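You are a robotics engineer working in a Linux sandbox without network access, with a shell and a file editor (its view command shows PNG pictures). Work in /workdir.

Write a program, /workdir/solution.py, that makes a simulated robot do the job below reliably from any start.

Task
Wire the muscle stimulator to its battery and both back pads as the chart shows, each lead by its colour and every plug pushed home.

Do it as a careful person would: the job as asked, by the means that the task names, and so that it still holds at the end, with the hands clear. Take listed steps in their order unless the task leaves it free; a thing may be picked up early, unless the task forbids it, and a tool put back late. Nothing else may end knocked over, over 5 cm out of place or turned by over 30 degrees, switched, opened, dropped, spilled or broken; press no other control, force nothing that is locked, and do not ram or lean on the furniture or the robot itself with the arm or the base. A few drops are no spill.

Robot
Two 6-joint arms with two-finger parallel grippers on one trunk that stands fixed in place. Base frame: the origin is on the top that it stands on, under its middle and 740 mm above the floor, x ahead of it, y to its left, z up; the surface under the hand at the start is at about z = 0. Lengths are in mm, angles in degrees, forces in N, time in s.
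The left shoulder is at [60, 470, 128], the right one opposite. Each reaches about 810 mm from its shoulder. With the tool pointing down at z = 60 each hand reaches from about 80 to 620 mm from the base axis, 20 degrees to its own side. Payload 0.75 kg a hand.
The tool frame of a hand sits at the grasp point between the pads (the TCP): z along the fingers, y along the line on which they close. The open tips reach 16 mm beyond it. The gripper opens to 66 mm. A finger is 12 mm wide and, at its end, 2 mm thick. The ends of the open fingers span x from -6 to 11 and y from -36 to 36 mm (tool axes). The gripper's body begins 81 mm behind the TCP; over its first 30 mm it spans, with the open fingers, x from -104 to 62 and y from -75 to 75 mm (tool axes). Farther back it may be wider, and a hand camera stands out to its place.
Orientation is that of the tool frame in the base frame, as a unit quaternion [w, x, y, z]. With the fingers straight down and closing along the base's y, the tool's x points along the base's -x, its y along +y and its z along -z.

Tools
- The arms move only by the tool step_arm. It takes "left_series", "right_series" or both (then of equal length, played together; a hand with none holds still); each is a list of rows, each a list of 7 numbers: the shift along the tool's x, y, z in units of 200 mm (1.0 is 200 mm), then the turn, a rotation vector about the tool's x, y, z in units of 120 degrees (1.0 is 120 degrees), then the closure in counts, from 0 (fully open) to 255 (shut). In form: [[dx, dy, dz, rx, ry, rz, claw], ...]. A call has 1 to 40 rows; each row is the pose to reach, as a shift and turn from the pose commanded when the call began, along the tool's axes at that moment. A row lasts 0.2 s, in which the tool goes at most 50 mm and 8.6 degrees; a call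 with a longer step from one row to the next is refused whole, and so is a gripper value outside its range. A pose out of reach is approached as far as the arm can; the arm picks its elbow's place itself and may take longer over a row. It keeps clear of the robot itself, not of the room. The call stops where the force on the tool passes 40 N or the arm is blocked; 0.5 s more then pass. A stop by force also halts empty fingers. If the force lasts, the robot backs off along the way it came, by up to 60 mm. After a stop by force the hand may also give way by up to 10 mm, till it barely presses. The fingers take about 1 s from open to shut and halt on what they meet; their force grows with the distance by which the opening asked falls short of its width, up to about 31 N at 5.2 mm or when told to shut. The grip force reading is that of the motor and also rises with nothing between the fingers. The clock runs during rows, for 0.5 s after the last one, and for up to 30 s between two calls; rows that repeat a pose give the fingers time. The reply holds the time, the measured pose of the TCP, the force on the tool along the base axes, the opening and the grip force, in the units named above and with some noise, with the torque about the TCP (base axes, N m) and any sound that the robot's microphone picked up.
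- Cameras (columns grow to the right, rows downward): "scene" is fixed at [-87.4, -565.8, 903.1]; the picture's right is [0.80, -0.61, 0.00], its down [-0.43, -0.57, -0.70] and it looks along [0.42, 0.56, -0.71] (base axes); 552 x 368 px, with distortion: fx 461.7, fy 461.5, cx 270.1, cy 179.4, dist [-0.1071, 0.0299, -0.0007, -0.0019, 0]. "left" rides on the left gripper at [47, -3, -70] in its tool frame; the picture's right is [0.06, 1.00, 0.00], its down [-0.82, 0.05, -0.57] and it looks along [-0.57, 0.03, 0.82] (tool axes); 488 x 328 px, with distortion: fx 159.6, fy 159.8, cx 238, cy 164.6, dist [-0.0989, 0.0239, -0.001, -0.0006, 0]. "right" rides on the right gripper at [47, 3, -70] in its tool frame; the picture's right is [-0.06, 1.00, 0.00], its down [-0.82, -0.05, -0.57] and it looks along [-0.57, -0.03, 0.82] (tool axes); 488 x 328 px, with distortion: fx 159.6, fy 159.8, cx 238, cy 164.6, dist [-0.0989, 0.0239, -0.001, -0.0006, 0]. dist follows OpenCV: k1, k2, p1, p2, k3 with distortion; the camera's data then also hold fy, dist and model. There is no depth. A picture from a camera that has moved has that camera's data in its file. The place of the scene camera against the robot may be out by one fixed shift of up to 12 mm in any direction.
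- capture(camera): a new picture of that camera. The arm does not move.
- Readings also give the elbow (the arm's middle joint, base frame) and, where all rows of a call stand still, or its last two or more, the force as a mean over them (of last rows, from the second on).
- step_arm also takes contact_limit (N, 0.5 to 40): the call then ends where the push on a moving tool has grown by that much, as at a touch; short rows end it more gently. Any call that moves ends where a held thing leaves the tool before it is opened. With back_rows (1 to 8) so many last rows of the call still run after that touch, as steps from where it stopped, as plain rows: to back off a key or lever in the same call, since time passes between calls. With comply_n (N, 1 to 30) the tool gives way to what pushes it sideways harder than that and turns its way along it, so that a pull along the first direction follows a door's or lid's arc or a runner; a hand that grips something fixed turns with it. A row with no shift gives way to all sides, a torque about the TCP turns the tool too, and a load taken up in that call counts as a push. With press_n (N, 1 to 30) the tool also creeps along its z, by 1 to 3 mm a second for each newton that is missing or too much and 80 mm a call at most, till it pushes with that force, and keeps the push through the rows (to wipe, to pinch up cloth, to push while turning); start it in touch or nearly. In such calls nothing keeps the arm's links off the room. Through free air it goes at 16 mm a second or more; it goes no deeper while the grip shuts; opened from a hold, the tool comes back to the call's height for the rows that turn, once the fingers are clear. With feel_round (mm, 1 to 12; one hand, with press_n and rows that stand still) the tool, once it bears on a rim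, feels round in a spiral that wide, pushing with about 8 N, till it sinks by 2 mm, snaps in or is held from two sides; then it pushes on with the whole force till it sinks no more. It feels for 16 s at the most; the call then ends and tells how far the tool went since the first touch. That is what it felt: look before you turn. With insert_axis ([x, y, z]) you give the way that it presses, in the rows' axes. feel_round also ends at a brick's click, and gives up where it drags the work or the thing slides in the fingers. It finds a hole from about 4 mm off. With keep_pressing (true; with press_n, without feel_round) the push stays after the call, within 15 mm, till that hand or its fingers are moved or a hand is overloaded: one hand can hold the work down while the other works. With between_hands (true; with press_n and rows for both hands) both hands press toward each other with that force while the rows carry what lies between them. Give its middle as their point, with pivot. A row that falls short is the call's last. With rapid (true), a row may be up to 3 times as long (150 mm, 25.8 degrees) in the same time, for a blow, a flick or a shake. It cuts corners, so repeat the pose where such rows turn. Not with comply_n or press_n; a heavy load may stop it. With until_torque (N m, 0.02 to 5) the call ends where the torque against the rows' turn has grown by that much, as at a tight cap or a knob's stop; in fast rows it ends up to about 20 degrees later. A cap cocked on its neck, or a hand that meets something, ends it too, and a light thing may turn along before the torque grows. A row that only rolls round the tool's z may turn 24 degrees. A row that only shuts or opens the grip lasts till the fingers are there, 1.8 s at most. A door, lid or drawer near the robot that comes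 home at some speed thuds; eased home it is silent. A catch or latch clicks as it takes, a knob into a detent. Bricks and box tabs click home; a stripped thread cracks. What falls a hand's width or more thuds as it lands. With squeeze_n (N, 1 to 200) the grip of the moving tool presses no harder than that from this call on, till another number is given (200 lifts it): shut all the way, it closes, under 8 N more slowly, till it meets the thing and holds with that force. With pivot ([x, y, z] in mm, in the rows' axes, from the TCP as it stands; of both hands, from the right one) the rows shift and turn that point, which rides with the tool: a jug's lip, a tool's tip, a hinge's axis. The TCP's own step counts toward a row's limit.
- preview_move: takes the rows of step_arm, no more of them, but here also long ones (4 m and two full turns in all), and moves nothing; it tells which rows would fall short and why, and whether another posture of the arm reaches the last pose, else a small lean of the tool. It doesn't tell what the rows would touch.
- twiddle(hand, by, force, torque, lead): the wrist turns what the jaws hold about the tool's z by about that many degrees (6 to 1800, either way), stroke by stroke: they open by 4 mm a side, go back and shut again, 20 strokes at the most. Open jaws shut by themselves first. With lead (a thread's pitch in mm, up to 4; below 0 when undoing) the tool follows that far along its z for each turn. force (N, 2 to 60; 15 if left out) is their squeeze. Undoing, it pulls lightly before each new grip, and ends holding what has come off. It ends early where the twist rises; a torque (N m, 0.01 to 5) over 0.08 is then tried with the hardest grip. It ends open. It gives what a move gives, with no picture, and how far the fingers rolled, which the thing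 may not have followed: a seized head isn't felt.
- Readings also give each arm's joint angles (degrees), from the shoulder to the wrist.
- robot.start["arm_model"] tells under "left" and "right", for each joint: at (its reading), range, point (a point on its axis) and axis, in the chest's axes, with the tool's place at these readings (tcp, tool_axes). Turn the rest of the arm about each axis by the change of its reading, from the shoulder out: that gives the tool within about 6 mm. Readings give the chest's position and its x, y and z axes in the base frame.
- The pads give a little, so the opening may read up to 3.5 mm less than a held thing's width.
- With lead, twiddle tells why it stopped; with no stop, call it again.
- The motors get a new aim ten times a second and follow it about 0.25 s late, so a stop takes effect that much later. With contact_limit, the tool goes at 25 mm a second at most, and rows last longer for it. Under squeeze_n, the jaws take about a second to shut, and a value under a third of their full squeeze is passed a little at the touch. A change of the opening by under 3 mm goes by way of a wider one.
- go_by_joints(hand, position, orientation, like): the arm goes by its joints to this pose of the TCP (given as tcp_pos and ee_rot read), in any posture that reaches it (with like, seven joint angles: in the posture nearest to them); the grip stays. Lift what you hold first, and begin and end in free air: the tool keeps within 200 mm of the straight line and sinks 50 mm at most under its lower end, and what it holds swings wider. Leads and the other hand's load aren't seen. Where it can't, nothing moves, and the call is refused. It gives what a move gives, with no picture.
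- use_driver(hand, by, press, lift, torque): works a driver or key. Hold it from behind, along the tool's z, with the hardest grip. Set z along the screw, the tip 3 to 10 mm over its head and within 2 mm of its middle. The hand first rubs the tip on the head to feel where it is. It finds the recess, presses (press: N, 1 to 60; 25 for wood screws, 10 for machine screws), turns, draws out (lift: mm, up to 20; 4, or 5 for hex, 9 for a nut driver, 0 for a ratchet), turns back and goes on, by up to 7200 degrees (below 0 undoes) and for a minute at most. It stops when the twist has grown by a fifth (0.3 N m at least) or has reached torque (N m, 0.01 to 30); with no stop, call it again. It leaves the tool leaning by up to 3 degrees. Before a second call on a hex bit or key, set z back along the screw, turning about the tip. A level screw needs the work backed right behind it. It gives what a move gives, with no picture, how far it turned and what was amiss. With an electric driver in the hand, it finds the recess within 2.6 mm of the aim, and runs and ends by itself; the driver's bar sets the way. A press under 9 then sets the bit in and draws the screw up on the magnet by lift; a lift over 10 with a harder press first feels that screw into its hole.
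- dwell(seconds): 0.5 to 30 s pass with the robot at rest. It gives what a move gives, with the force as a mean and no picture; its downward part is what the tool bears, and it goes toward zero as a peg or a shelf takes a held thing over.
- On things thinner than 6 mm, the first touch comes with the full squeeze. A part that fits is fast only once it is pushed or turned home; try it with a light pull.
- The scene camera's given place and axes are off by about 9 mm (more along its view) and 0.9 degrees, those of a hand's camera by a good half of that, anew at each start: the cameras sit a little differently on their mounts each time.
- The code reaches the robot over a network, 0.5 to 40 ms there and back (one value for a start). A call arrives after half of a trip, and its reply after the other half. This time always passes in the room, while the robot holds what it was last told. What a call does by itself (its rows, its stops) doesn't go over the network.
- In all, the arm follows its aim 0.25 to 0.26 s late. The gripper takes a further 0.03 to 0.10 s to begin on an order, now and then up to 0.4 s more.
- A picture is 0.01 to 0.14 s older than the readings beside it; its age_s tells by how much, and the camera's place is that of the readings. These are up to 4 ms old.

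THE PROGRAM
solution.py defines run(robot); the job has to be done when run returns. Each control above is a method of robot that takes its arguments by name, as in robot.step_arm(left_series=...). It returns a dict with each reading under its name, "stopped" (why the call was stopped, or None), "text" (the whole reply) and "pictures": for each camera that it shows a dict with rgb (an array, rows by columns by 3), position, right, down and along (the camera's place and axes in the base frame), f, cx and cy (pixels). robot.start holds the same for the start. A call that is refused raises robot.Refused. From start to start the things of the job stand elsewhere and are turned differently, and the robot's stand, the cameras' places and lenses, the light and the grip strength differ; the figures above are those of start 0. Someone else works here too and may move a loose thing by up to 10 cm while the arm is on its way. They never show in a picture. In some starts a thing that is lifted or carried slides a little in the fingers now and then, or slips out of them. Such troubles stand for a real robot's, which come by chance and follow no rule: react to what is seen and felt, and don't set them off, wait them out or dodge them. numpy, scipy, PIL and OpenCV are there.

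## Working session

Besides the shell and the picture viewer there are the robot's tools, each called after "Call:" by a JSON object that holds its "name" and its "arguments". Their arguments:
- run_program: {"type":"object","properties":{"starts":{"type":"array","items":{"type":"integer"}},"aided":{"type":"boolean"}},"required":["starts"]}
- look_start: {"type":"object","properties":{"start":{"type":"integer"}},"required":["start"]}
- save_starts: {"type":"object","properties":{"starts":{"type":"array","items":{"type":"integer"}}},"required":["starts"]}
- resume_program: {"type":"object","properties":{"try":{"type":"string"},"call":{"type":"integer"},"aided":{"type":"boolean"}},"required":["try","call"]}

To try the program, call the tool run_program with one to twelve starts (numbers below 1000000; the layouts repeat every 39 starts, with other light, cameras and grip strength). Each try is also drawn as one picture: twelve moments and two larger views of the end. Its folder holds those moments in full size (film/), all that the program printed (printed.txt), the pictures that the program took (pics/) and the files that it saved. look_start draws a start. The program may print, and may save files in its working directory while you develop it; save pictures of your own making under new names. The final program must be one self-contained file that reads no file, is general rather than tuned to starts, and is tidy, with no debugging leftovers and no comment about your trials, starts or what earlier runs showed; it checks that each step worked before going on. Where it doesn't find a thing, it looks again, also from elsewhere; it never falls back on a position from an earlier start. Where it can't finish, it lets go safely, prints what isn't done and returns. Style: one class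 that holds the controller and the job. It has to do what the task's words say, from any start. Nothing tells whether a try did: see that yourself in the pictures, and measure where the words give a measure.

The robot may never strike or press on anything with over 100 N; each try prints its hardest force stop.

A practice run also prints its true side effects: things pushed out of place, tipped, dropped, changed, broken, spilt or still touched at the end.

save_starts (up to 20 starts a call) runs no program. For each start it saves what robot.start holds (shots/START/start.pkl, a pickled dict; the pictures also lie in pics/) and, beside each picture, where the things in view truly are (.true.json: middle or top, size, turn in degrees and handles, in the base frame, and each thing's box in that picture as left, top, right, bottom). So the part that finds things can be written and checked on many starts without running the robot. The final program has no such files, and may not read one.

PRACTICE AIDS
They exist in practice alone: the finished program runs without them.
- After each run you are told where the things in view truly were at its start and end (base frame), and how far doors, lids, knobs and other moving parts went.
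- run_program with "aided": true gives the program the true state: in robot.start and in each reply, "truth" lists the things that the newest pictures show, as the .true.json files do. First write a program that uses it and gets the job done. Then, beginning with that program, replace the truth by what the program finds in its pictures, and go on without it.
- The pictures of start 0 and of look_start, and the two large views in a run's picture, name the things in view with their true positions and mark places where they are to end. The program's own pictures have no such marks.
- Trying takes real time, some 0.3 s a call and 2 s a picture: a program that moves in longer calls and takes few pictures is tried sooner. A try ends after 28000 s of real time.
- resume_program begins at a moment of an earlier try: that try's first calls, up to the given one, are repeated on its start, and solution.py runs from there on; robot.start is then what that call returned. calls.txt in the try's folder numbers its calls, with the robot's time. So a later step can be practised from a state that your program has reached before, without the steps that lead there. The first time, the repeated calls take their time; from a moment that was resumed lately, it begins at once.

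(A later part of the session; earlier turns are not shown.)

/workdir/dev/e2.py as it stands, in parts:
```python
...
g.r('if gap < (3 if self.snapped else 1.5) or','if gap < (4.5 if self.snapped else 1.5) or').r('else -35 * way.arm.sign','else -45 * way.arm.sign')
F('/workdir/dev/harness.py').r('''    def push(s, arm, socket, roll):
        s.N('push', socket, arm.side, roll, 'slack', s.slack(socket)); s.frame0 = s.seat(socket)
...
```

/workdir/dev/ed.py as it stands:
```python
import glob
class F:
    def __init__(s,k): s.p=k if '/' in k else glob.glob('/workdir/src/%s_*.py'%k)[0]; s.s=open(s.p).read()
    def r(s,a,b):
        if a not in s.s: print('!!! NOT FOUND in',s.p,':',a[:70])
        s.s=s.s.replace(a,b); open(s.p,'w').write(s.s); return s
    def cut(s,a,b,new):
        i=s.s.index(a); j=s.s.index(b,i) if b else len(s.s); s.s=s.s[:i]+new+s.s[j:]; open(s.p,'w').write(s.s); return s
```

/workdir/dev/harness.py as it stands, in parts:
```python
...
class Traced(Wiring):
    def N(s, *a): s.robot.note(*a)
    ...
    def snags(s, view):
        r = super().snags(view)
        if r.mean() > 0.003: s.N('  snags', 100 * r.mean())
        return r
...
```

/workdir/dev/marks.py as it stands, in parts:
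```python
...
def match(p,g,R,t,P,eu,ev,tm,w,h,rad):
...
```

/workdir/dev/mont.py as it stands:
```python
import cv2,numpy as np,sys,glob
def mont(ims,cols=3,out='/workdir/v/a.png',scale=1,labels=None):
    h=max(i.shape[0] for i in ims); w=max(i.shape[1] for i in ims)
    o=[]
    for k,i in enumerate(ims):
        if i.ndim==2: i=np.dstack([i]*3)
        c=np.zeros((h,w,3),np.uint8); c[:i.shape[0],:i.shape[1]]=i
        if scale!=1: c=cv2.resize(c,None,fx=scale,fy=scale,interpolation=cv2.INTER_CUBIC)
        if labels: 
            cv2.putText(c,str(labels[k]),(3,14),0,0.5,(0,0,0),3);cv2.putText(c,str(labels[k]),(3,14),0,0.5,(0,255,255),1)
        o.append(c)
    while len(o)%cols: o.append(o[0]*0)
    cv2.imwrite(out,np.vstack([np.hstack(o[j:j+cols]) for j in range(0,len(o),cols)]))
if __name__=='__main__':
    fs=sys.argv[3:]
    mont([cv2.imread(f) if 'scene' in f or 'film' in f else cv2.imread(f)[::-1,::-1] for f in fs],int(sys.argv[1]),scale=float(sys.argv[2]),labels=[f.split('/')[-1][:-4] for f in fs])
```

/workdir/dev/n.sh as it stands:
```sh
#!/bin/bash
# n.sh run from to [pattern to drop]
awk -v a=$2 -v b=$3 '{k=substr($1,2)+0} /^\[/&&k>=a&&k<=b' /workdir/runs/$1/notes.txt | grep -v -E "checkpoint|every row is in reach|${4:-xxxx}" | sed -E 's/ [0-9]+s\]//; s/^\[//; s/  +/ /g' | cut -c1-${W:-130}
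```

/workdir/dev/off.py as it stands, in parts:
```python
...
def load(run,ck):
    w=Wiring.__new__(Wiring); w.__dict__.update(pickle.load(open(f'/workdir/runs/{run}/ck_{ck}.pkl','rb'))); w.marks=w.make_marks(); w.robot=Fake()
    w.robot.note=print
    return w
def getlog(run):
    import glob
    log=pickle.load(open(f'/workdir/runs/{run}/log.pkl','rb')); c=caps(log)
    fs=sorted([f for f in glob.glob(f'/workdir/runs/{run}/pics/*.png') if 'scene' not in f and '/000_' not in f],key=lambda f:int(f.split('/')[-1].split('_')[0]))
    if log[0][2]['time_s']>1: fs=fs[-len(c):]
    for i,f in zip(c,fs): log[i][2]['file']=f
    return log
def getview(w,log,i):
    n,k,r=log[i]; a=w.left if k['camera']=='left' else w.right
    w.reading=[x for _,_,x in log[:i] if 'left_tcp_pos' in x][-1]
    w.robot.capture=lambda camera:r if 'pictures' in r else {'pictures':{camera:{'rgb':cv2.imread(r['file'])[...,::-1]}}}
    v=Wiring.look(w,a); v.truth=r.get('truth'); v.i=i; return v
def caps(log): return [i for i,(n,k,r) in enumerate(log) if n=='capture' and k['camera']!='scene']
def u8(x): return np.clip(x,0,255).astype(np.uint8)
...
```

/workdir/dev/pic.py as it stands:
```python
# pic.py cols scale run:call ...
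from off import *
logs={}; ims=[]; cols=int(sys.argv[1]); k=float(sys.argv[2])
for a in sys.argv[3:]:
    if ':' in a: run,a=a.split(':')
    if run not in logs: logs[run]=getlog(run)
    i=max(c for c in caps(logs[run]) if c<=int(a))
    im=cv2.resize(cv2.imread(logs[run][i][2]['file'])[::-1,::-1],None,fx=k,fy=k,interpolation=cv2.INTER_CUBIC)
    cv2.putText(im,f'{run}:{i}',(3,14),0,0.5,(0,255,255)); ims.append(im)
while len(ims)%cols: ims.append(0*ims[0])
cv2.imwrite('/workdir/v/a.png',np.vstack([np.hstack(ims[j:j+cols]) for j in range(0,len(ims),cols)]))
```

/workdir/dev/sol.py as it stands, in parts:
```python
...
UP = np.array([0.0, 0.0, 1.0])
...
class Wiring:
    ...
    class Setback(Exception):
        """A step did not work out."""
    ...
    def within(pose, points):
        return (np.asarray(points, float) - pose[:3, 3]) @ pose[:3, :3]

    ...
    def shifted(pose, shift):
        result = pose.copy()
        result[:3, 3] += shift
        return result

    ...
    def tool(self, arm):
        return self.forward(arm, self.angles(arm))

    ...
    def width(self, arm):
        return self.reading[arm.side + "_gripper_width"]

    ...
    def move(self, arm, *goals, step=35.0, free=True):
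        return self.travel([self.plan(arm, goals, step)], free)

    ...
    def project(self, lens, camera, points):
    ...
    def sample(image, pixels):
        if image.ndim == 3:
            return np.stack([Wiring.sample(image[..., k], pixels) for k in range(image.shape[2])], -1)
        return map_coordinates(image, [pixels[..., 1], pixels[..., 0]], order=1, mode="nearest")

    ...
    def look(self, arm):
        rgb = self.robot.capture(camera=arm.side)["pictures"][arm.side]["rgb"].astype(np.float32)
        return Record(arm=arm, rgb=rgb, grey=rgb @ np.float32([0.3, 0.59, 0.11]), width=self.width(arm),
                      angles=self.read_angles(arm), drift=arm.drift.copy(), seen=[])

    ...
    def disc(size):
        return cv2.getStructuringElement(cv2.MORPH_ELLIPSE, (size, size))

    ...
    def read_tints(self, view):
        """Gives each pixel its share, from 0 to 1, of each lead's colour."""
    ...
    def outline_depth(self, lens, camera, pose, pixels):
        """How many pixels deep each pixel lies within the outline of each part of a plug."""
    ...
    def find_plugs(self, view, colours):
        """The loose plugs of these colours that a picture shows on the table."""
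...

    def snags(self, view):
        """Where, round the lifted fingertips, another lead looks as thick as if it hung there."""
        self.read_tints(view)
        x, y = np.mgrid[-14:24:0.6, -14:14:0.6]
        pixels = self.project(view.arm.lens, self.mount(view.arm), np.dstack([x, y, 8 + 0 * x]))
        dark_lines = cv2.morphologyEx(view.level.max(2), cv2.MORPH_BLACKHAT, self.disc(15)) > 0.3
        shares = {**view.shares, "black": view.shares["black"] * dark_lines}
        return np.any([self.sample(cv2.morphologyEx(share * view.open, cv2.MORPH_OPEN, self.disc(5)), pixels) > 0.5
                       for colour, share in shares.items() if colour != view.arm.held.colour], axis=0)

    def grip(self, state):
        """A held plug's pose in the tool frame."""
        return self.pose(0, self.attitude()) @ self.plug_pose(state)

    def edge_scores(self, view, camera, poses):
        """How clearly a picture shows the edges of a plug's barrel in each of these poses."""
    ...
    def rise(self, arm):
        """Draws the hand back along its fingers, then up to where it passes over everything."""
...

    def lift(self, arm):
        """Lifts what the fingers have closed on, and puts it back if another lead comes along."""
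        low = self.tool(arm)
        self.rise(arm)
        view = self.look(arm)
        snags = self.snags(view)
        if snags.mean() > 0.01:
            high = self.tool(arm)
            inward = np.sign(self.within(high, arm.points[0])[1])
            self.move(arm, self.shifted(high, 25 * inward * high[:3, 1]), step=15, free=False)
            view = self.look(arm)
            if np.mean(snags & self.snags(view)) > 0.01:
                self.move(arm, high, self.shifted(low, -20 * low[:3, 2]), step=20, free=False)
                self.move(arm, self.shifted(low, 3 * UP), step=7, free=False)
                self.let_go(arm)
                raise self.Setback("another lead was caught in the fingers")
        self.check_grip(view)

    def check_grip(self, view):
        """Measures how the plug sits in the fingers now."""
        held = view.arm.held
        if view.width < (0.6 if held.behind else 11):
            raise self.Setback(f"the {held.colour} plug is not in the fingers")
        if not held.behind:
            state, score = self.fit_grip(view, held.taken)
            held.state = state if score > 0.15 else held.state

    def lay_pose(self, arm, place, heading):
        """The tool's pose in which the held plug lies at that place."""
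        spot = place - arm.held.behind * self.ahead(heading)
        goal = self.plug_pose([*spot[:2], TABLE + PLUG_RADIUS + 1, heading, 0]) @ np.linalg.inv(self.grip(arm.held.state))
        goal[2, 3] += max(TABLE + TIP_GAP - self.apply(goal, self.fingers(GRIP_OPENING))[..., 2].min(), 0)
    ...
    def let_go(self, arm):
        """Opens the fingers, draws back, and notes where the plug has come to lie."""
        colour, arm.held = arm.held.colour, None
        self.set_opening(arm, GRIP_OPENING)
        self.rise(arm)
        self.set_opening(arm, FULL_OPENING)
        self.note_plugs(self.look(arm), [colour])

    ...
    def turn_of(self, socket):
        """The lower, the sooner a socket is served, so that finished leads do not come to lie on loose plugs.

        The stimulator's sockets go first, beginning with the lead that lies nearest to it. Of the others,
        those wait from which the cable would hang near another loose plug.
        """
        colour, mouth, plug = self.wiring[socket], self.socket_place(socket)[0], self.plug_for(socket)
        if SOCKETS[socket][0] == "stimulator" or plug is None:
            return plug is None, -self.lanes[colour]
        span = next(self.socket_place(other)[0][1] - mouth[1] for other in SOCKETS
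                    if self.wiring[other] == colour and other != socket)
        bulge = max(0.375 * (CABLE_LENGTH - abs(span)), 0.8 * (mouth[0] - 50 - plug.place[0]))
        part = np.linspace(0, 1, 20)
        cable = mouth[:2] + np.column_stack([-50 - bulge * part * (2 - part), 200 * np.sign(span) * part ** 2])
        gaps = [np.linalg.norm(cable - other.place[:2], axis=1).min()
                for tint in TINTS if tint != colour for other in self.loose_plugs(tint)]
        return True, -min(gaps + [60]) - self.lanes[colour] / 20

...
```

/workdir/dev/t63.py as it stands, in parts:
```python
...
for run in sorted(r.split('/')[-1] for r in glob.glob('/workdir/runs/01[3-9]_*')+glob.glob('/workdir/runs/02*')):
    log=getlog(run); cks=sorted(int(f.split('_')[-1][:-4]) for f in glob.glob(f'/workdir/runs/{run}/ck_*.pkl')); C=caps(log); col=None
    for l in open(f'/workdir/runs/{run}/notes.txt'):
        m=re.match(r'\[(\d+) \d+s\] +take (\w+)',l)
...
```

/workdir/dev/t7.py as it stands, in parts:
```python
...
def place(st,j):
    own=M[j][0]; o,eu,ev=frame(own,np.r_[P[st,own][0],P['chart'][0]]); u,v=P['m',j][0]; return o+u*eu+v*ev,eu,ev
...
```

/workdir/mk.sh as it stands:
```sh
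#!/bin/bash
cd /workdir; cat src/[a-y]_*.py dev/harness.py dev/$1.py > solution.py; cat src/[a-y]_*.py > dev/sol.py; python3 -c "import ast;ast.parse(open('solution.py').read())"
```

View /workdir/v/a.png

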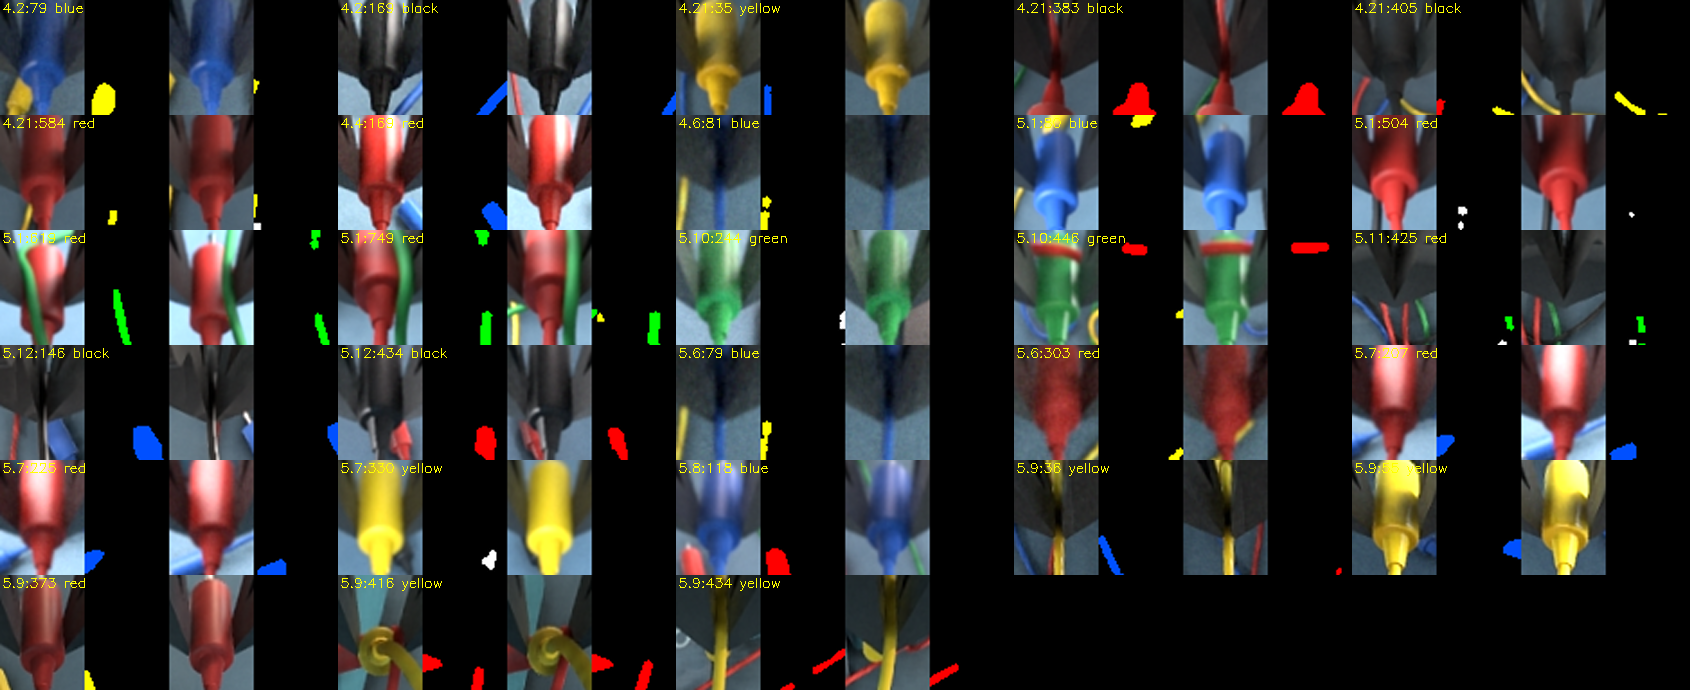

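```bash
cd /workdir/dev; cat > t66.py <<'E'
from off import *
D=pickle.load(open('lifts.pkl','rb')); x,y=np.mgrid[-14:24:0.6,-14:14:0.6]; box=(abs(y)<8)&(x>-9)&(x<10)
for run,i,col,b,vs in D:
    M=[(np.any([s for c,s in v['S'].items() if c!=col],0)&box).mean()*100 for v in vs]
    if max(M)>0: print(run,i,col,b,np.round(M,2))
E
python3 t66.py; W=120 ./n.sh 015_start9 395 470 "  f |settle|follow|heard"; python3 pic.py 4 0.9 015_start9:407 409 418 426 434 436 441 448
```

```text
013_start0 488 black 0 [4.02]
013_start2 118 blue 0 [4.09]
013_start2 279 black 0 [5.25]
015_start1 266 red 0 [0.  1.1]
015_start1 619 red 0 [0.86 0.17]
015_start10 446 green 0 [2.09 2.53]
400 PUSHED B True True top 5.34
404 refresh left pad True [ 0.27 -0.19 -0.43] 3
404 GAP B -0.0
404 == NEXT A ['yellow(394,228 h67 s0.92 c0.0)']
406 saw yellow(409,271 h74 s0.96 c0.8)
409 saw yellow(409,270 h74 s0.90 c0.8)
409 take yellow(409,270 h74) behind 0 crowd 0.75 left True 0 15 -25
411 saw yellow(409,269 h74 s0.90 c0.1)
414 closed 14.0 28.9 [401.76 265.93 24.94] [-7.1, 2.7, 4.0]
416 snags 4.85
418 snags 5.88
424 saw yellow(404,246 h65 s0.89 c0.8)
424 SETBACK another lead was caught in the fingers
424 == NEXT A ['yellow(404,246 h65 s0.89 c0.8)']
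426 saw yellow(403,246 h68 s0.93 c0.8)
426 take yellow(366,194 h27) behind 66 crowd 0.1 left False 0 20 0
432 closed 0.7 29.1 [362.58 189.2 21.01] [0.1, -3.6, 3.2]
434 snags 3.26
436 snags 2.59
438 lay left [325. 196.15]
444 saw yellow(310,203 h54 s0.51 c0.0)
444 == NEXT A ['yellow(310,203 h54 s0.51 c0.0)']
446 saw yellow(307,206 h43 s0.83 c0.0)
446 take yellow(307,206 h43) behind 0 crowd 0.0 left True 0 15 0
448 saw yellow(310,207 h46 s0.68 c0.0)
451 closed 14.4 29.5 [307.77 205.5 21.98] [0.4, -3.0, 3.1]
453 grip [ 1.55 -12.51] [ -1.2 0. -15. ] 0.22 14.4
455 refresh left pad False [0. 0. 0.] 0
457 refresh left pad False [0. 0. 0.] 0
459 refresh left pad True [-21.9 -13.16 3.5 ] 3
462 grip [ 1.55 -12.51] [ -1.1 0. -16. ] 0.25 14.4
464 grip [ 1.55 -12.51] [ -1.1 0. -16. ] 0.26 14.4
466 grip [ 1.55 -12.51] [ -1.5 0. -17. ] 0.25 14.4
468 push A left 0 slack 21.83 [0. 0. 0.]
```

View /workdir/v/a.png

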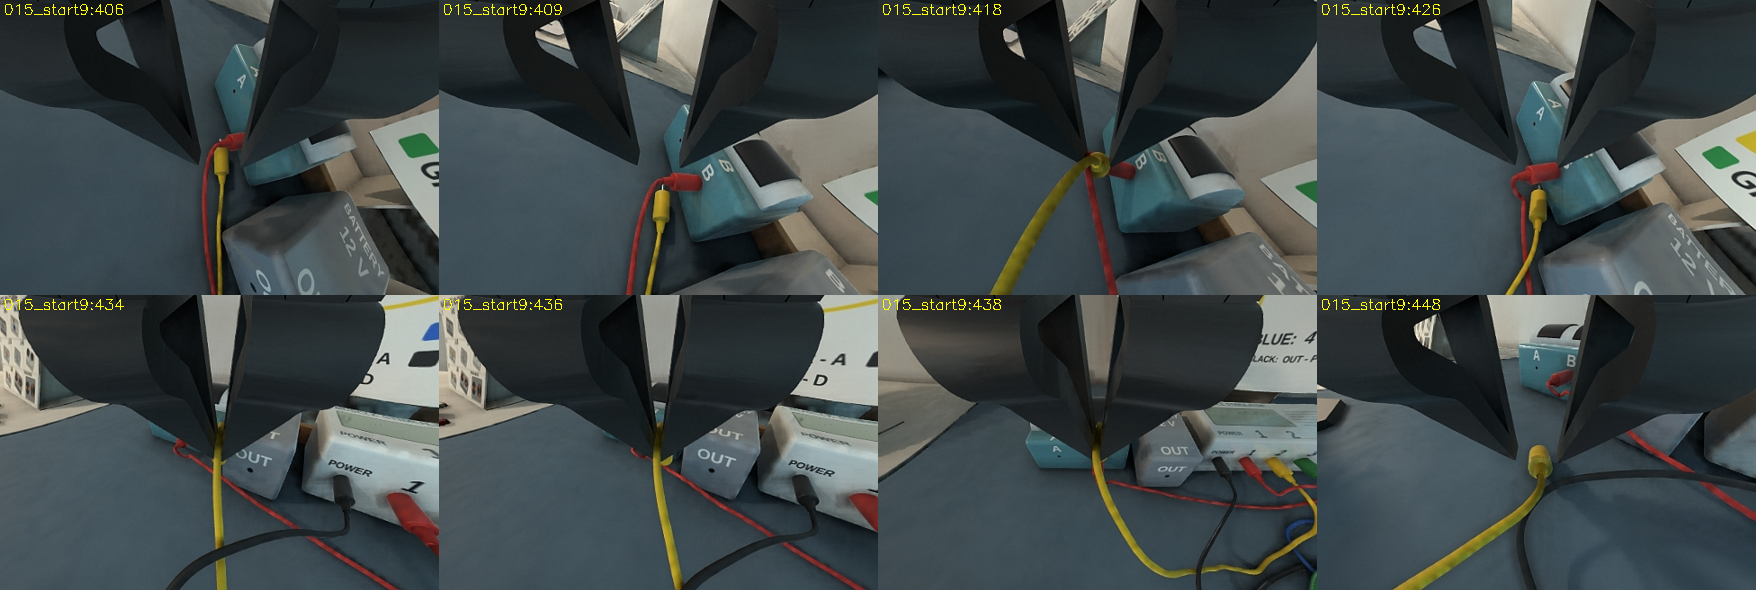

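```bash
cd /workdir/dev; cat > e1.py <<'E'
from ed import F
F('e').cut("    def snags(self","    def grip(self",'''    def snags(self, view):
        """Where, round the lifted fingertips, another lead looks as thick as if it hung there,
        and whether one lies on the held barrel."""
        self.read_tints(view)
        held, lens, mount = view.arm.held, view.arm.lens, self.mount(view.arm)
        x, y = np.mgrid[-14:24:0.6, -14:14:0.6].reshape(2, -1)
        pixels = self.project(lens, mount, np.column_stack([x, y, 8 + 0 * x]))
        dark_lines = cv2.morphologyEx(view.level.max(2), cv2.MORPH_BLACKHAT, self.disc(15)) > 0.3
        shares = {**view.shares, "black": view.shares["black"] * dark_lines}
        thick = np.any([self.sample(cv2.morphologyEx(share * view.open, cv2.MORPH_OPEN, self.disc(5)), pixels) > 0.5
                        for colour, share in shares.items() if colour != held.colour], axis=0)
        barrel = self.outline_depth(lens, mount, self.grip(held.state), pixels)[0] > 2
        return thick, not held.behind and np.mean(thick & barrel) > 0.005

''')
F('f').cut("    def lift(self","    def check_grip",'''    def lift(self, arm):
        """Lifts what the fingers have closed on, and puts it back unless that is the one lead alone."""
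        low = self.tool(arm)
        self.rise(arm)
        high = self.tool(arm)
        try:
            self.check_alone(arm)
        except self.Setback:
            if self.width(arm) > 0.6:
                self.move(arm, high, self.shifted(low, -20 * low[:3, 2]), step=20, free=False)
            if self.width(arm) > 11:
                self.move(arm, self.shifted(low, 3 * UP), step=7, free=False)
            self.let_go(arm)
            raise

    def check_alone(self, arm):
        """Checks that no other lead has come along. What only lies behind the fingers shifts as the hand moves."""
        view = self.look(arm)
        self.check_grip(view)
        first, covered = self.snags(view)
        if covered or first.mean() > 0.01:
            pose = self.tool(arm)
            inward = np.sign(self.within(pose, arm.points[0])[1])
            self.move(arm, self.shifted(pose, 25 * inward * pose[:3, 1]), step=15, free=False)
            view = self.look(arm)
            self.check_grip(view)
            second, still_covered = self.snags(view)
            if still_covered or np.mean(second & (first | covered)) > 0.01:
                raise self.Setback("another lead was caught in the fingers")

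''')
F('g').r("np.column_stack([-50 - bulge * part * (2 - part),","np.column_stack([-20 - (30 + bulge) * part * (2 - part),")
F('/workdir/dev/harness.py').r("if r.mean() > 0.003: s.N('  snags', 100 * r.mean())","if r[0].mean() > 0.003: s.N('  snags', 100 * r[0].mean(), r[1])")
E
python3 e1.py; cd ..; ./mk.sh x3; cd dev; cat > t67.py <<'E'
# views just before takes with a crowded barrel
from off import *
import glob,re
ims=[]
for run in sys.argv[1:]:
    log=getlog(run); cks=sorted(int(f.split('_')[-1][:-4]) for f in glob.glob(f'/workdir/runs/{run}/ck_*.pkl')); C=caps(log); L=open(f'/workdir/runs/{run}/notes.txt').read().split('\n')
    for k,l in enumerate(L):
        m=re.match(r'\[(\d+) \d+s\] +take (\w+)\((-?\d+),(-?\d+).*behind (-?\d+)',l)
        if not m: continue
        i=max(c for c in C if c<=int(m[1])); w=load(run,max(c for c in cks if c<i)); v=getview(w,log,i)
        ps=w.find_plugs(v,[m[2]])
        if not ps: print('none',run,i); continue
        p=min(ps,key=lambda p:np.linalg.norm(p.place[:2]-[int(m[3]),int(m[4])]))
        if p.crowding<0.3: continue
        nxt=' '.join(L[k:k+14]).split('NEXT')[0]
        im=cv2.resize(cv2.getRectSubPix(u8(v.rgb*1.3),(60,90),tuple(map(float,w.pixels(v,p.place)-[0,8])))[::-1,::-1,::-1],None,fx=2.5,fy=2.5,interpolation=cv2.INTER_CUBIC)
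        cv2.putText(im,f'{run[2]}.{run[9:]}:{i} c{p.crowding:.1f}',(2,12),0,.45,(0,255,255)); cv2.putText(im,f'b{m[5]} {"SETB" if "SETB" in nxt else ""}',(2,26),0,.45,(0,255,255)); ims.append(im)
mont(ims,12)
E
python3 t67.py $(cd ../runs; ls -d 01[45]_*)
```

```text
none 014_start21 376
```

View /workdir/v/a.png

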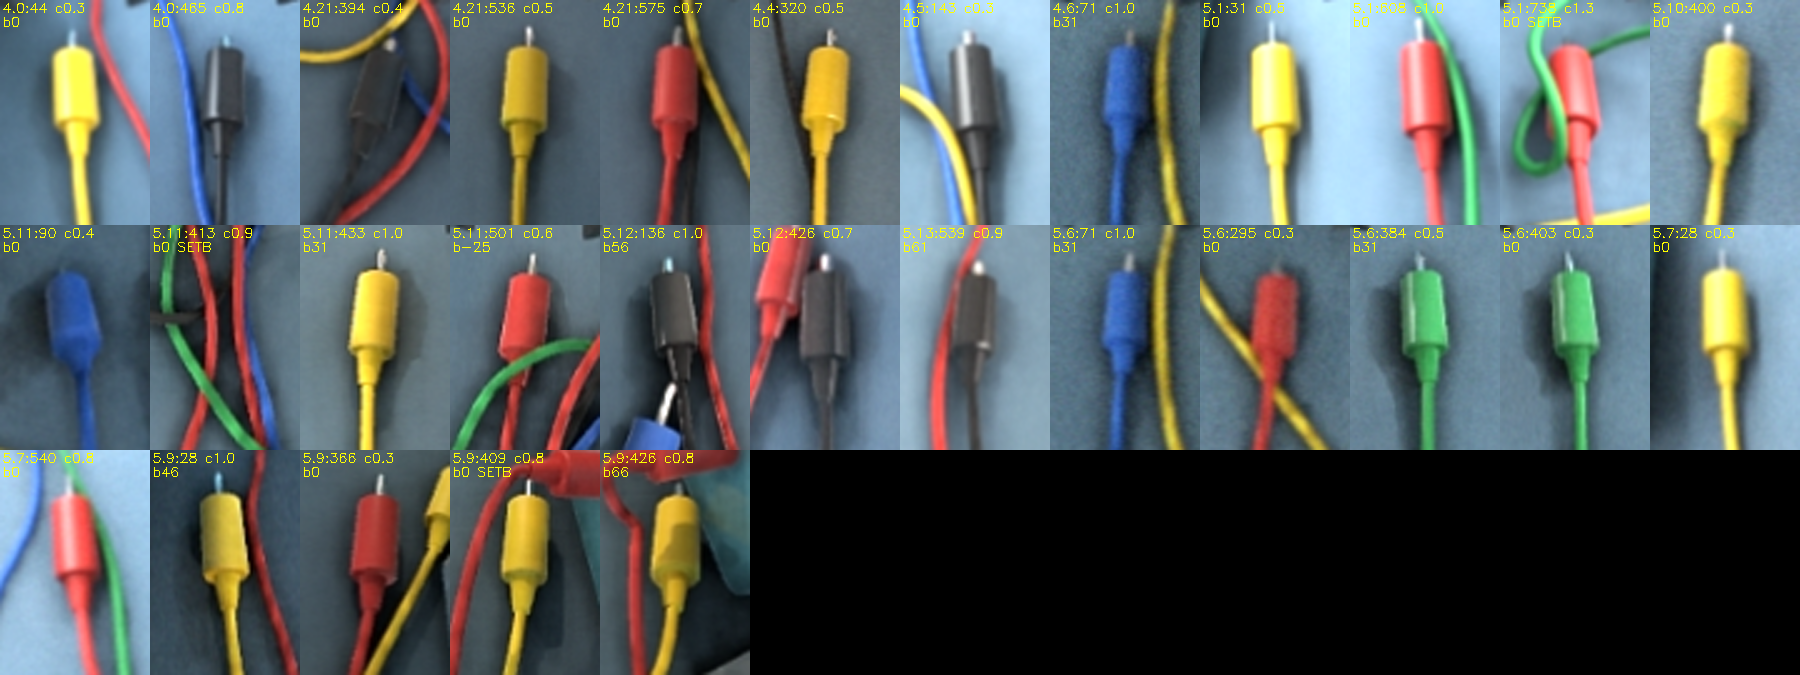

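```bash
cd /workdir; wc -l src/*.py; cat src/a_head.py src/b_geom.py src/c_arm.py
```

```text
  115 src/a_head.py
  108 src/b_geom.py
  174 src/c_arm.py
  319 src/d_see.py
  238 src/e_plugs.py
  461 src/f_hand.py
  228 src/g_job.py
    4 src/z_run.py
 1647 total
"""Wires the muscle stimulator to its battery and both back pads as the chart shows.

Lengths are in mm and angles in radians unless a name or a docstring says degrees.
A pose is a 4 x 4 matrix in the base frame.
"""
import itertools
from types import SimpleNamespace as Record

import cv2
import numpy as np
from scipy.ndimage import gaussian_filter1d, map_coordinates
from scipy.optimize import linear_sum_assignment

DEG = np.pi / 180
JOINTS = [0, 1, 3, 4, 5, 6]
UP = np.array([0.0, 0.0, 1.0])
TABLE = 3.5

# The soft joints: stiffness (N m / rad), the band in which friction holds them, and the
# sag of shoulder and elbow for each mm that the wrist stands out from them.
STIFFNESS = np.array([43.0, 265.0, 227.0, 10.4, 37.0, 10.4])
FRICTION = np.array([0.3, 0.5, 0.45, 0.2, 0.18, 0.22]) * DEG
SAG = np.array([0.0, 0.0017, 0.0020, 0.0, 0.0, 0.0]) * DEG

ARM_REACH, HAND_LENGTH, TRUNK_RADIUS = 582.0, 200.0, 45.0

# Stations of the left hand as (x, y, z, heading, pitch, roll), the angles in degrees.
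REST = (290, 420, 210, 0, 0)
SURVEY_STATIONS = np.array([(300, 330, 150, -10, 42, 0), (265, 290, 85, 0, 8, 0), (290, 200, 140, -30, 40, 8),
                            (290, 60, 135, 10, 45, -5), (270, 40, 85, 0, 12, -22), (260, 150, 100, 25, 20, 10)])
SCAN_STATIONS = np.array([(350, 380, 190, 0, 18), (270, 380, 190, 0, 8), (240, 380, 190, 0, -12),
                          (240, 130, 190, 0, -12), (270, 130, 190, 0, 8), (350, 130, 190, 0, 18)])
TRAVEL_HEIGHT, HOVER, TIP_GAP, CLOSE_RANGE = 112.0, 70.0, 1.5, 230.0
GRIP_PITCH, GRIP_OPENING = 15, 26.0
# How far the closing fingers squeeze a plug forward and down.
GRIP_CREEP = np.array([2.0, 0.0, -1.7])
# The most that a push adds to the joints' friction, before and after the pin has entered, and
# the reading at which any push ends (N).
ENTRY_FORCE, PUSH_FORCE, STRAIN_LIMIT = 6.0, 11.0, 29.0
# Where the pin is aimed, to the left of and above a hole, in one try after the other.
AIMS = [(0, 0), (0, 0), (0, -2), (0, 2), (2, 0), (-2, 0), (0, -4), (0, 4)]

# The devices: half width, height of the front, and of a hump behind it.
DEVICES = {"left pad": (75, 70, 26), "battery": (35, 80, 0), "stimulator": (125, 85, 0), "right pad": (75, 70, 26)}
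SOCKET_HEIGHT = 40.0
LABEL_RISE = 17.7
# Each socket: its device, its place along the front, and its place across the chart.
SOCKETS = {
    "A": ("left pad", -30, -172.0), "B": ("left pad", 30, -137.6),
    "OUT": ("battery", 0, -80.0), "POWER": ("stimulator", -96, -29.7),
    "1": ("stimulator", -48, -2.6), "2": ("stimulator", 0, 24.7),
    "3": ("stimulator", 48, 52.0), "4": ("stimulator", 96, 78.8),
    "C": ("right pad", -30, 134.7), "D": ("right pad", 30, 169.0),
}
CHART_FOOT, CHART_LEAN, CHART_SETBACK = 102.5, 29.3 * DEG, 118.0
CHART_LABEL_ROW, CHART_WIRE_ROWS = 228.8, (174, 177, 180)
# The shares of red, green and blue light that the chart's inks take from its paper.
INKS = {"yellow": (0.15, 0.3, 0.94), "blue": (0.715, 0.6, 0.36), "black": (0.575, 0.575, 0.58),
        "red": (0.33, 0.66, 0.675), "green": (0.66, 0.44, 0.61)}
CHART_SQUARES = [(-184.2, 83.0), (-184.2, 53.0), (-184.2, 23.0), (17.3, 83.0), (17.3, 53.0)]

# The printed characters as strokes (x, y, x, y, ...), 14 units high.
GLYPHS = {
    "1": [(-3.5, 3.5, .5, 5.9, .5, -6), (-3.4, -6, 4.1, -6)],
    "2": [(-3.6, 3.5, -2.7, 5.5, 0, 6.2, 2.6, 5.4, 3.2, 3.2, 2.1, .9, -2.4, -3, -3.7, -5.9, 3.7, -5.9)],
    "3": [(-3.5, 3.9, -2.4, 5.7, 0, 6.2, 2.3, 5.5, 2.9, 3.4, 1.7, 1, -.7, .3),
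          (-.7, .3, 2.1, -.4, 3.5, -3, 2.6, -5.4, 0, -6.1, -2.7, -5.5, -3.8, -3.7)],
    "4": [(2.1, -6, 2.1, 5.9, 1.4, 5.9, -4.5, -3, 4.3, -3)],
    "A": [(-5.5, -6, -.6, 5.8, .4, 5.8, 5.3, -6), (-3.5, -2.4, 3.3, -2.4)],
    "B": [(.4, .2, 3.7, -.8, 4.8, -3, 3.8, -5.3, .9, -6, -4.7, -6, -4.7, 5.9),
          (-4.7, 5.9, .4, 5.9, 3, 5.3, 3.7, 3.4, 2.7, 1.2, .4, .2, -4.7, .2)],
    "C": [(4.6, 3.9, 2.7, 5.5, .3, 6.1, -2.5, 5.3, -4.5, 3, -5.3, 0),
          (4.6, -3.9, 2.7, -5.5, .3, -6.1, -2.5, -5.3, -4.5, -3, -5.3, 0)],
    "D": [(-4.6, -5.9, -4.6, 5.9, -.5, 5.9, 3, 4.7, 4.9, .2, 3.1, -4.5, -.3, -5.9, -4.6, -5.9)],
    "O": [(0, 6.1, 2.8, 5.3, 4.8, 3, 5.6, 0, 4.8, -3, 2.8, -5.3, 0, -6.1),
          (0, 6.1, -2.8, 5.3, -4.8, 3, -5.6, 0, -4.8, -3, -2.8, -5.3, 0, -6.1)],
    "U": [(-4.7, 6, -4.7, -2, -3.6, -5, 0, -6.1, 3.6, -5, 4.7, -2, 4.7, 6)],
    "T": [(-5, 5.9, 5, 5.9), (0, 5.9, 0, -5.9)],
}
OUT_LETTERS = {"O": -11.8, "U": 1.4, "T": 13.1}
STAMP_SCALE = 4

# Edges of a finger's outline as (x, out from the opening, z) in the tool frame.
FINGER_EDGES = np.array([
    [(14.7, 15.1, -15.1), (8.6, 2.3, 14.6)], [(7.4, 0.1, 15.8), (-0.8, -0.1, 15.3)],
    [(-2.0, 0.1, 13.5), (-23.2, 6.1, -45.2)], [(-18.4, 7.8, -60.7), (-18.5, 7.8, -62.9)],
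    [(8.3, 5.2, -32.8), (10.4, 5.9, -42.6)], [(11.6, 6.3, -44.9), (17.6, 6.8, -51.2)],
    [(16.0, 7.8, -56.0), (7.5, 7.8, -56.0)]])
FINGER_CORNERS = np.array([
    (-2, 0, 16), (8.6, 0, 16), (8.6, 2.3, 15), (-25, 6.2, -50), (-19, 7.8, -81), (19, 6, -38),
    (27, 7, -50), (21, 28, -38), (26, 31, -46), (-25, 31, -52), (20, 36, -70), (-19, 36, -81)])
BODY = np.array([(x, y, -81) for x in (-35, 0, 35) for y in (-75, -50, 50, 75)]
                + [(x, y, z) for x, z in ((-104, -81), (-70, -81), (45, -62), (65, -70)) for y in (-25, 25)])
FULL_OPENING = 66.0

# The leads' colours as log(red / green) and log(blue / green), taken against the table's.
TINTS = {"yellow": (0.35, -1.21), "blue": (-0.25, 0.43), "black": (0.18, -0.11),
         "red": (1.14, -0.17), "green": (-0.57, -0.66)}
CABLE_LENGTH = 480.0
# A plug's frame sits in the middle of its barrel, with x along the pin.
PLUG_RADIUS, HALF_BARREL, CABLE_RADIUS = 8.0, 14.0, 2.1
PIN_LENGTH = {**dict.fromkeys(TINTS, 14.0), "black": 10.0}
# Barrel, sleeve and the start of the cable, each as rings of points.
PLUG_PARTS = [
    np.array([(along, radius * np.cos(angle), radius * np.sin(angle))
              for along, radius in rings for angle in np.arange(0, 360, 15) * DEG])
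    for rings in ([(13.7, 8), (-12.7, 8), (-14, 6.7)], [(-10, 5.5), (-24, 3.1)], [(-20, 2.1), (-33, 2.1)])]
# Edges of a held plug's barrel, each from one (along, radius, degrees from the top) to another.
PLUG_EDGES = np.array([
    [(along, radius * np.sin(angle * DEG), radius * np.cos(angle * DEG))
     for along, radius, angle in np.linspace(start, end, 13)]
    for start, end in [((13.7, 7.9, -70), (13.7, 7.9, 0)), ((13.7, 7.9, 0), (13.7, 7.9, 70)),
                       ((-13.1, 7.6, 95), (-13.1, 7.6, 140)), ((-13.1, 7.6, -95), (-13.1, 7.6, -140)),
                       ((-12, 7.85, 86), (13, 7.85, 86)), ((-12, 7.85, -86), (13, 7.85, -86)),
                       ((-13.2, 7.4, -60), (-13.2, 7.4, 60))]])


class Wiring:
    """The controller and the job."""

    class Setback(Exception):
        """A step did not work out."""

    def __init__(self, robot):
        self.robot = robot
        self.reading = robot.start
        self.left, self.right = self.arms = [self.make_arm("left", 1), self.make_arm("right", -1)]
        self.marks = self.make_marks()
        self.places = {}
        self.wiring, self.lanes = {}, {}
        self.plugs = []
        self.filled, self.home = set(), set()
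        self.tried = {socket: [] for socket in SOCKETS}
        self.snapped = self.popped = False
        self.scans = 0

    # ------------------------------------------------------------------ geometry

    @staticmethod
    def turn(vector):
        return cv2.Rodrigues(np.array(vector, float))[0]

    @staticmethod
    def turn_vector(rotation):
        skew = np.array([rotation[2, 1] - rotation[1, 2], rotation[0, 2] - rotation[2, 0],
                         rotation[1, 0] - rotation[0, 1]]) / 2
        if np.linalg.norm(skew) < 1e-3 and np.trace(rotation) > 0:
            return skew
        return cv2.Rodrigues(np.array(rotation))[0].ravel()

    @staticmethod
    def pose(position, rotation):
        matrix = np.eye(4)
        matrix[:3, :3], matrix[:3, 3] = rotation, position
        return matrix

    @staticmethod
    def frame(*axes):
        """The rotation that is nearest to these three axes."""
        u, _, v = np.linalg.svd(np.column_stack(axes))
        return u @ v

    @staticmethod
    def apply(pose, points):
        return np.asarray(points, float) @ pose[:3, :3].T + pose[:3, 3]

    @staticmethod
    def within(pose, points):
        return (np.asarray(points, float) - pose[:3, 3]) @ pose[:3, :3]

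    @staticmethod
    def shifted(pose, shift):
        result = pose.copy()
        result[:3, 3] += shift
        return result

    @staticmethod
    def ahead(heading):
        return np.array([np.cos(heading), np.sin(heading), 0.0])

    def attitude(self, heading=0.0, pitch=0.0, roll=0.0):
        """Fingers down, pitched forward, rolled to the left and headed that way (degrees)."""
        return (self.turn([0, 0, heading * DEG]) @ self.turn([roll * DEG, 0, 0])
                @ self.turn([0, -pitch * DEG, 0]) @ np.diag([-1.0, 1.0, -1.0]))

    def difference(self, start, end):
        return np.r_[end[:3, 3] - start[:3, 3], self.turn_vector(end[:3, :3] @ start[:3, :3].T)]

    def between(self, start, end, step, step_degrees):
        """Evenly spaced poses from after start up to end."""
        change = self.difference(start, end)
        count = int(max(np.linalg.norm(change[:3]) / step,
                        np.linalg.norm(change[3:]) / DEG / step_degrees)) + 1
        return [self.pose(start[:3, 3] + part * change[:3], self.turn(part * change[3:]) @ start[:3, :3])
                for part in np.arange(1, count + 1) / count]

    @staticmethod
    def fit(unknowns, terms, rounds=6, nudge=1e-5):
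        """Robust least squares, in place.

        unknowns: (array, its expected value, its spread). terms: (function that gives errors
        in units of their spread, the arrays on which it depends).
        """
        ends = np.cumsum([len(array) for array, _, _ in unknowns])
        slots = {id(array): range(end - len(array), end) for (array, _, _), end in zip(unknowns, ends)}
        prior = np.concatenate([np.ones(len(array)) / np.square(spread) for array, _, spread in unknowns])
        for _ in range(rounds):
            normal = np.diag(prior)
            slope = prior * np.concatenate([array - mean for array, mean, _ in unknowns])
            for function, arrays in terms:
                error, columns, index = function(), [], []
                for array in arrays:
                    for k, slot in enumerate(slots.get(id(array), ())):
                        array[k] += nudge
                        columns.append((function() - error) / nudge)
                        array[k] -= nudge
                        index.append(slot)
                weighted = np.array(columns) / (1 + (error / 2.5) ** 2)
                normal[np.ix_(index, index)] += weighted @ np.array(columns).T
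                slope[index] += weighted @ error
            step = np.linalg.solve(normal, slope)
            for array, _, _ in unknowns:
                array -= step[slots[id(array)]]

    # ------------------------------------------------------------------ the arms

    def make_arm(self, side, sign):
        """An arm's model. Its true joint angles are the readings plus offset plus drift."""
        start = self.robot.start
        model, picture = start["arm_model"][side], start["pictures"][side]
        chest = np.round(start["chest position"])
        axes = np.array(model["axis"], float)[JOINTS]
        home = self.pose(model["tcp"] + chest, self.frame(*model["tool_axes"]))
        mount = np.linalg.inv(home) @ self.told_camera(picture)
        return Record(
            side=side, sign=sign, home=home, home_angles=np.array(model["at"])[JOINTS] * DEG,
            axes=axes / np.linalg.norm(axes, axis=1, keepdims=True),
            points=np.array(model["point"])[JOINTS] + chest, limits=np.array(model["range"])[JOINTS] * DEG,
            offset=np.zeros(6), drift=np.zeros(6), told_mount=mount, mount_error=np.zeros(6),
            command=home, command_known=False, opening=FULL_OPENING, bias=np.zeros(6), friction=FRICTION.copy(),
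            sense=np.zeros(6), wanted=None, lens=self.make_lens(picture), held=None)

    def chain(self, arm, angles):
        """The tool's pose, and each joint's axis and a point on it."""
        rotation, shift = np.eye(3), np.zeros(3)
        axes, points = np.empty((6, 3)), np.empty((6, 3))
        for k, change in enumerate(angles - arm.home_angles):
            axes[k], points[k] = rotation @ arm.axes[k], rotation @ arm.points[k] + shift
            rotation = rotation @ self.turn(arm.axes[k] * change)
            shift = points[k] - rotation @ arm.points[k]
        return self.pose(shift, rotation) @ arm.home, axes, points

    def forward(self, arm, angles):
        return self.chain(arm, angles)[0]

    def inverse(self, arm, pose, seed=None):
        """The joint angles for a pose, or None if it is out of reach."""
        if seed is None:
            out = pose[:2, 3] - arm.points[0, :2]
            bearing = np.arctan2(out[1], out[0])
            twist = (np.arctan2(-pose[0, 1], pose[1, 1]) - bearing + np.pi) % (2 * np.pi) - np.pi
            seed = np.array([-arm.sign * bearing, 0.2, 1.6, 0.0, 1.3, arm.sign * twist])
        angles = np.array(seed, float)
        for _ in range(30):
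            reached, axes, points = self.chain(arm, angles)
            jacobian = np.vstack([np.cross(axes, reached[:3, 3] - points).T, axes.T])
            step = np.linalg.lstsq(jacobian, self.difference(reached, pose), rcond=None)[0]
            size = np.abs(step).max()
            angles += step * 0.4 / max(size, 0.4)
            if size < 1e-4:
                inside = (angles > arm.limits[:, 0] + 3 * DEG) & (angles < arm.limits[:, 1] - 3 * DEG)
                return angles if inside.all() else None
        return None

    def read_angles(self, arm):
        """The joint readings, refined by the finer reading of the tool's place."""
        angles = np.array(self.reading[arm.side + "_joint angles"])[JOINTS] * DEG
        pose, axes, points = self.chain(arm, angles)
        jacobian = np.cross(axes, pose[:3, 3] - points).T
        error = self.reading[arm.side + "_tcp_pos"] - pose[:3, 3]
        return angles + jacobian.T @ np.linalg.solve(jacobian @ jacobian.T + 200.0 ** 2 * np.eye(3), error)

    def angles(self, arm):
        return self.read_angles(arm) + arm.offset + arm.drift

    def tool(self, arm):
        return self.forward(arm, self.angles(arm))

    def mount(self, arm):
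        """The camera's pose in the tool frame."""
        return self.pose(arm.told_mount[:3, 3] + arm.mount_error[:3],
                         self.turn(arm.mount_error[3:]) @ arm.told_mount[:3, :3])

    def sag(self, arm, angles):
        _, axes, points = self.chain(arm, angles)
        return -SAG * np.cross(axes, points[4] - points)[:, 2]

    def width(self, arm):
        return self.reading[arm.side + "_gripper_width"]

    def rows(self, arm, poses):
        claw = float(np.clip(255 * (1 - arm.opening / FULL_OPENING), 0, 255))
        steps = [np.linalg.inv(arm.command) @ pose for pose in poses]
        return [np.r_[step[:3, 3] / 200, self.turn_vector(step[:3, :3]) / (120 * DEG), claw].tolist() for step in steps]

    def send(self, commands, hold=0):
        """Plays (arm, commanded poses) pairs together. False if the robot stopped on the way."""
        tracks = []
        for arm, poses in commands:
            track = [arm.command]
            for pose in poses:
                track += self.between(track[-1], pose, 48, 8.2)
            tracks.append((arm, track[1:]))
        count = max(len(track) for _, track in tracks) + hold
        for first in range(0, count, 20):
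            parts = [(arm, [track[min(k, len(track) - 1)] for k in range(first, min(first + 20, count))])
                     for arm, track in tracks]
            self.reading = self.robot.step_arm(**{arm.side + "_series": self.rows(arm, part) for arm, part in parts})
            for arm, part in parts:
                arm.command = part[-1]
            sounds = self.reading.get("heard") or ""
            self.snapped |= "snap" in sounds
            self.popped |= "pop" in sounds
            if self.reading["stopped"]:
                for arm, _ in tracks:
                    arm.command, arm.command_known = self.forward(arm, self.read_angles(arm)), False
                return False
        return True

    def command_for(self, arm, angles, torques=0.0):
        """The pose to command so that the joints stand at these angles and exert these torques."""
        lead = arm.bias + arm.friction * arm.sense - self.sag(arm, angles) + torques / STIFFNESS
        return self.forward(arm, angles - arm.offset - arm.drift + lead)

    def plan(self, arm, goals, step=35.0, step_degrees=7.0):
        """Commands that lead the true tool straight through the goals, turning it as its joints allow."""
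        angles, commands = self.angles(arm), []
        for goal in goals:
            first, last = angles, self.inverse(arm, goal)
            if last is None:
                continue
            start = self.forward(arm, first)[:3, 3]
            count = int(max(np.linalg.norm(goal[:3, 3] - start) / step,
                            abs(last - first).max() / DEG / step_degrees)) + 1
            for part in np.arange(1, count + 1) / count:
                seed = first + part * (last - first)
                pose = self.pose(start + part * (goal[:3, 3] - start), self.forward(arm, seed)[:3, :3])
                wanted = self.inverse(arm, pose, seed)
                wanted = seed if wanted is None else wanted
                arm.sense = np.clip(arm.sense + (wanted - angles) / (0.05 * DEG), -1, 1)
                angles = wanted
                commands.append(self.command_for(arm, angles))
        arm.wanted = angles
        return arm, commands or [arm.command]

    def travel(self, plans, free=True):
        """Plays the plans. In free air, what each joint falls short teaches its sag and friction."""
        arrived = self.send(plans, 1)
        for arm, _ in plans if arrived and free else []:
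            short = np.clip(arm.wanted - self.angles(arm), -0.4 * DEG, 0.4 * DEG)
            arm.bias += 0.35 * short
            arm.friction = np.clip(arm.friction + 0.15 * short * arm.sense, 0.3 * FRICTION, 2 * FRICTION)
        return arrived

    def move(self, arm, *goals, step=35.0, free=True):
        return self.travel([self.plan(arm, goals, step)], free)

    def levers(self, arm, point):
        """How far, in m, a point that rides with the tool goes for a radian of each joint."""
        _, axes, points = self.chain(arm, self.angles(arm))
        return np.cross(axes, point - points) / 1000

    def exert(self, arm, goal, point, force):
        """Leads the tool to a near goal while it pushes at the point with that force."""
        angles = self.angles(arm)
        wanted = self.inverse(arm, goal, angles)
        wanted = angles if wanted is None else wanted
        arm.sense = np.clip((wanted - angles) / (0.1 * DEG), -1, 1)
        command = self.command_for(arm, wanted, self.levers(arm, point) @ force)
        return self.send([(arm, self.between(arm.command, command, 15, 3))])

    def set_opening(self, arm, opening):
        arm.opening = opening
        return self.send([(arm, [arm.command])], 1)

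    def anchor(self, arm):
        """Makes the commanded pose known by naming it outright. The hand must be in free air."""
        rotation = self.turn_vector(arm.command[:3, :3])
        angle = np.linalg.norm(rotation)
        try:
            self.reading = self.robot.go_by_joints(
                hand=arm.side, position=arm.command[:3, 3].tolist(),
                orientation=np.r_[np.cos(angle / 2), np.sin(angle / 2) * rotation / angle].tolist(),
                like=self.reading[arm.side + "_joint angles"])
            arm.command_known = not self.reading["stopped"]
        except self.robot.Refused:
            arm.command_known = False
```

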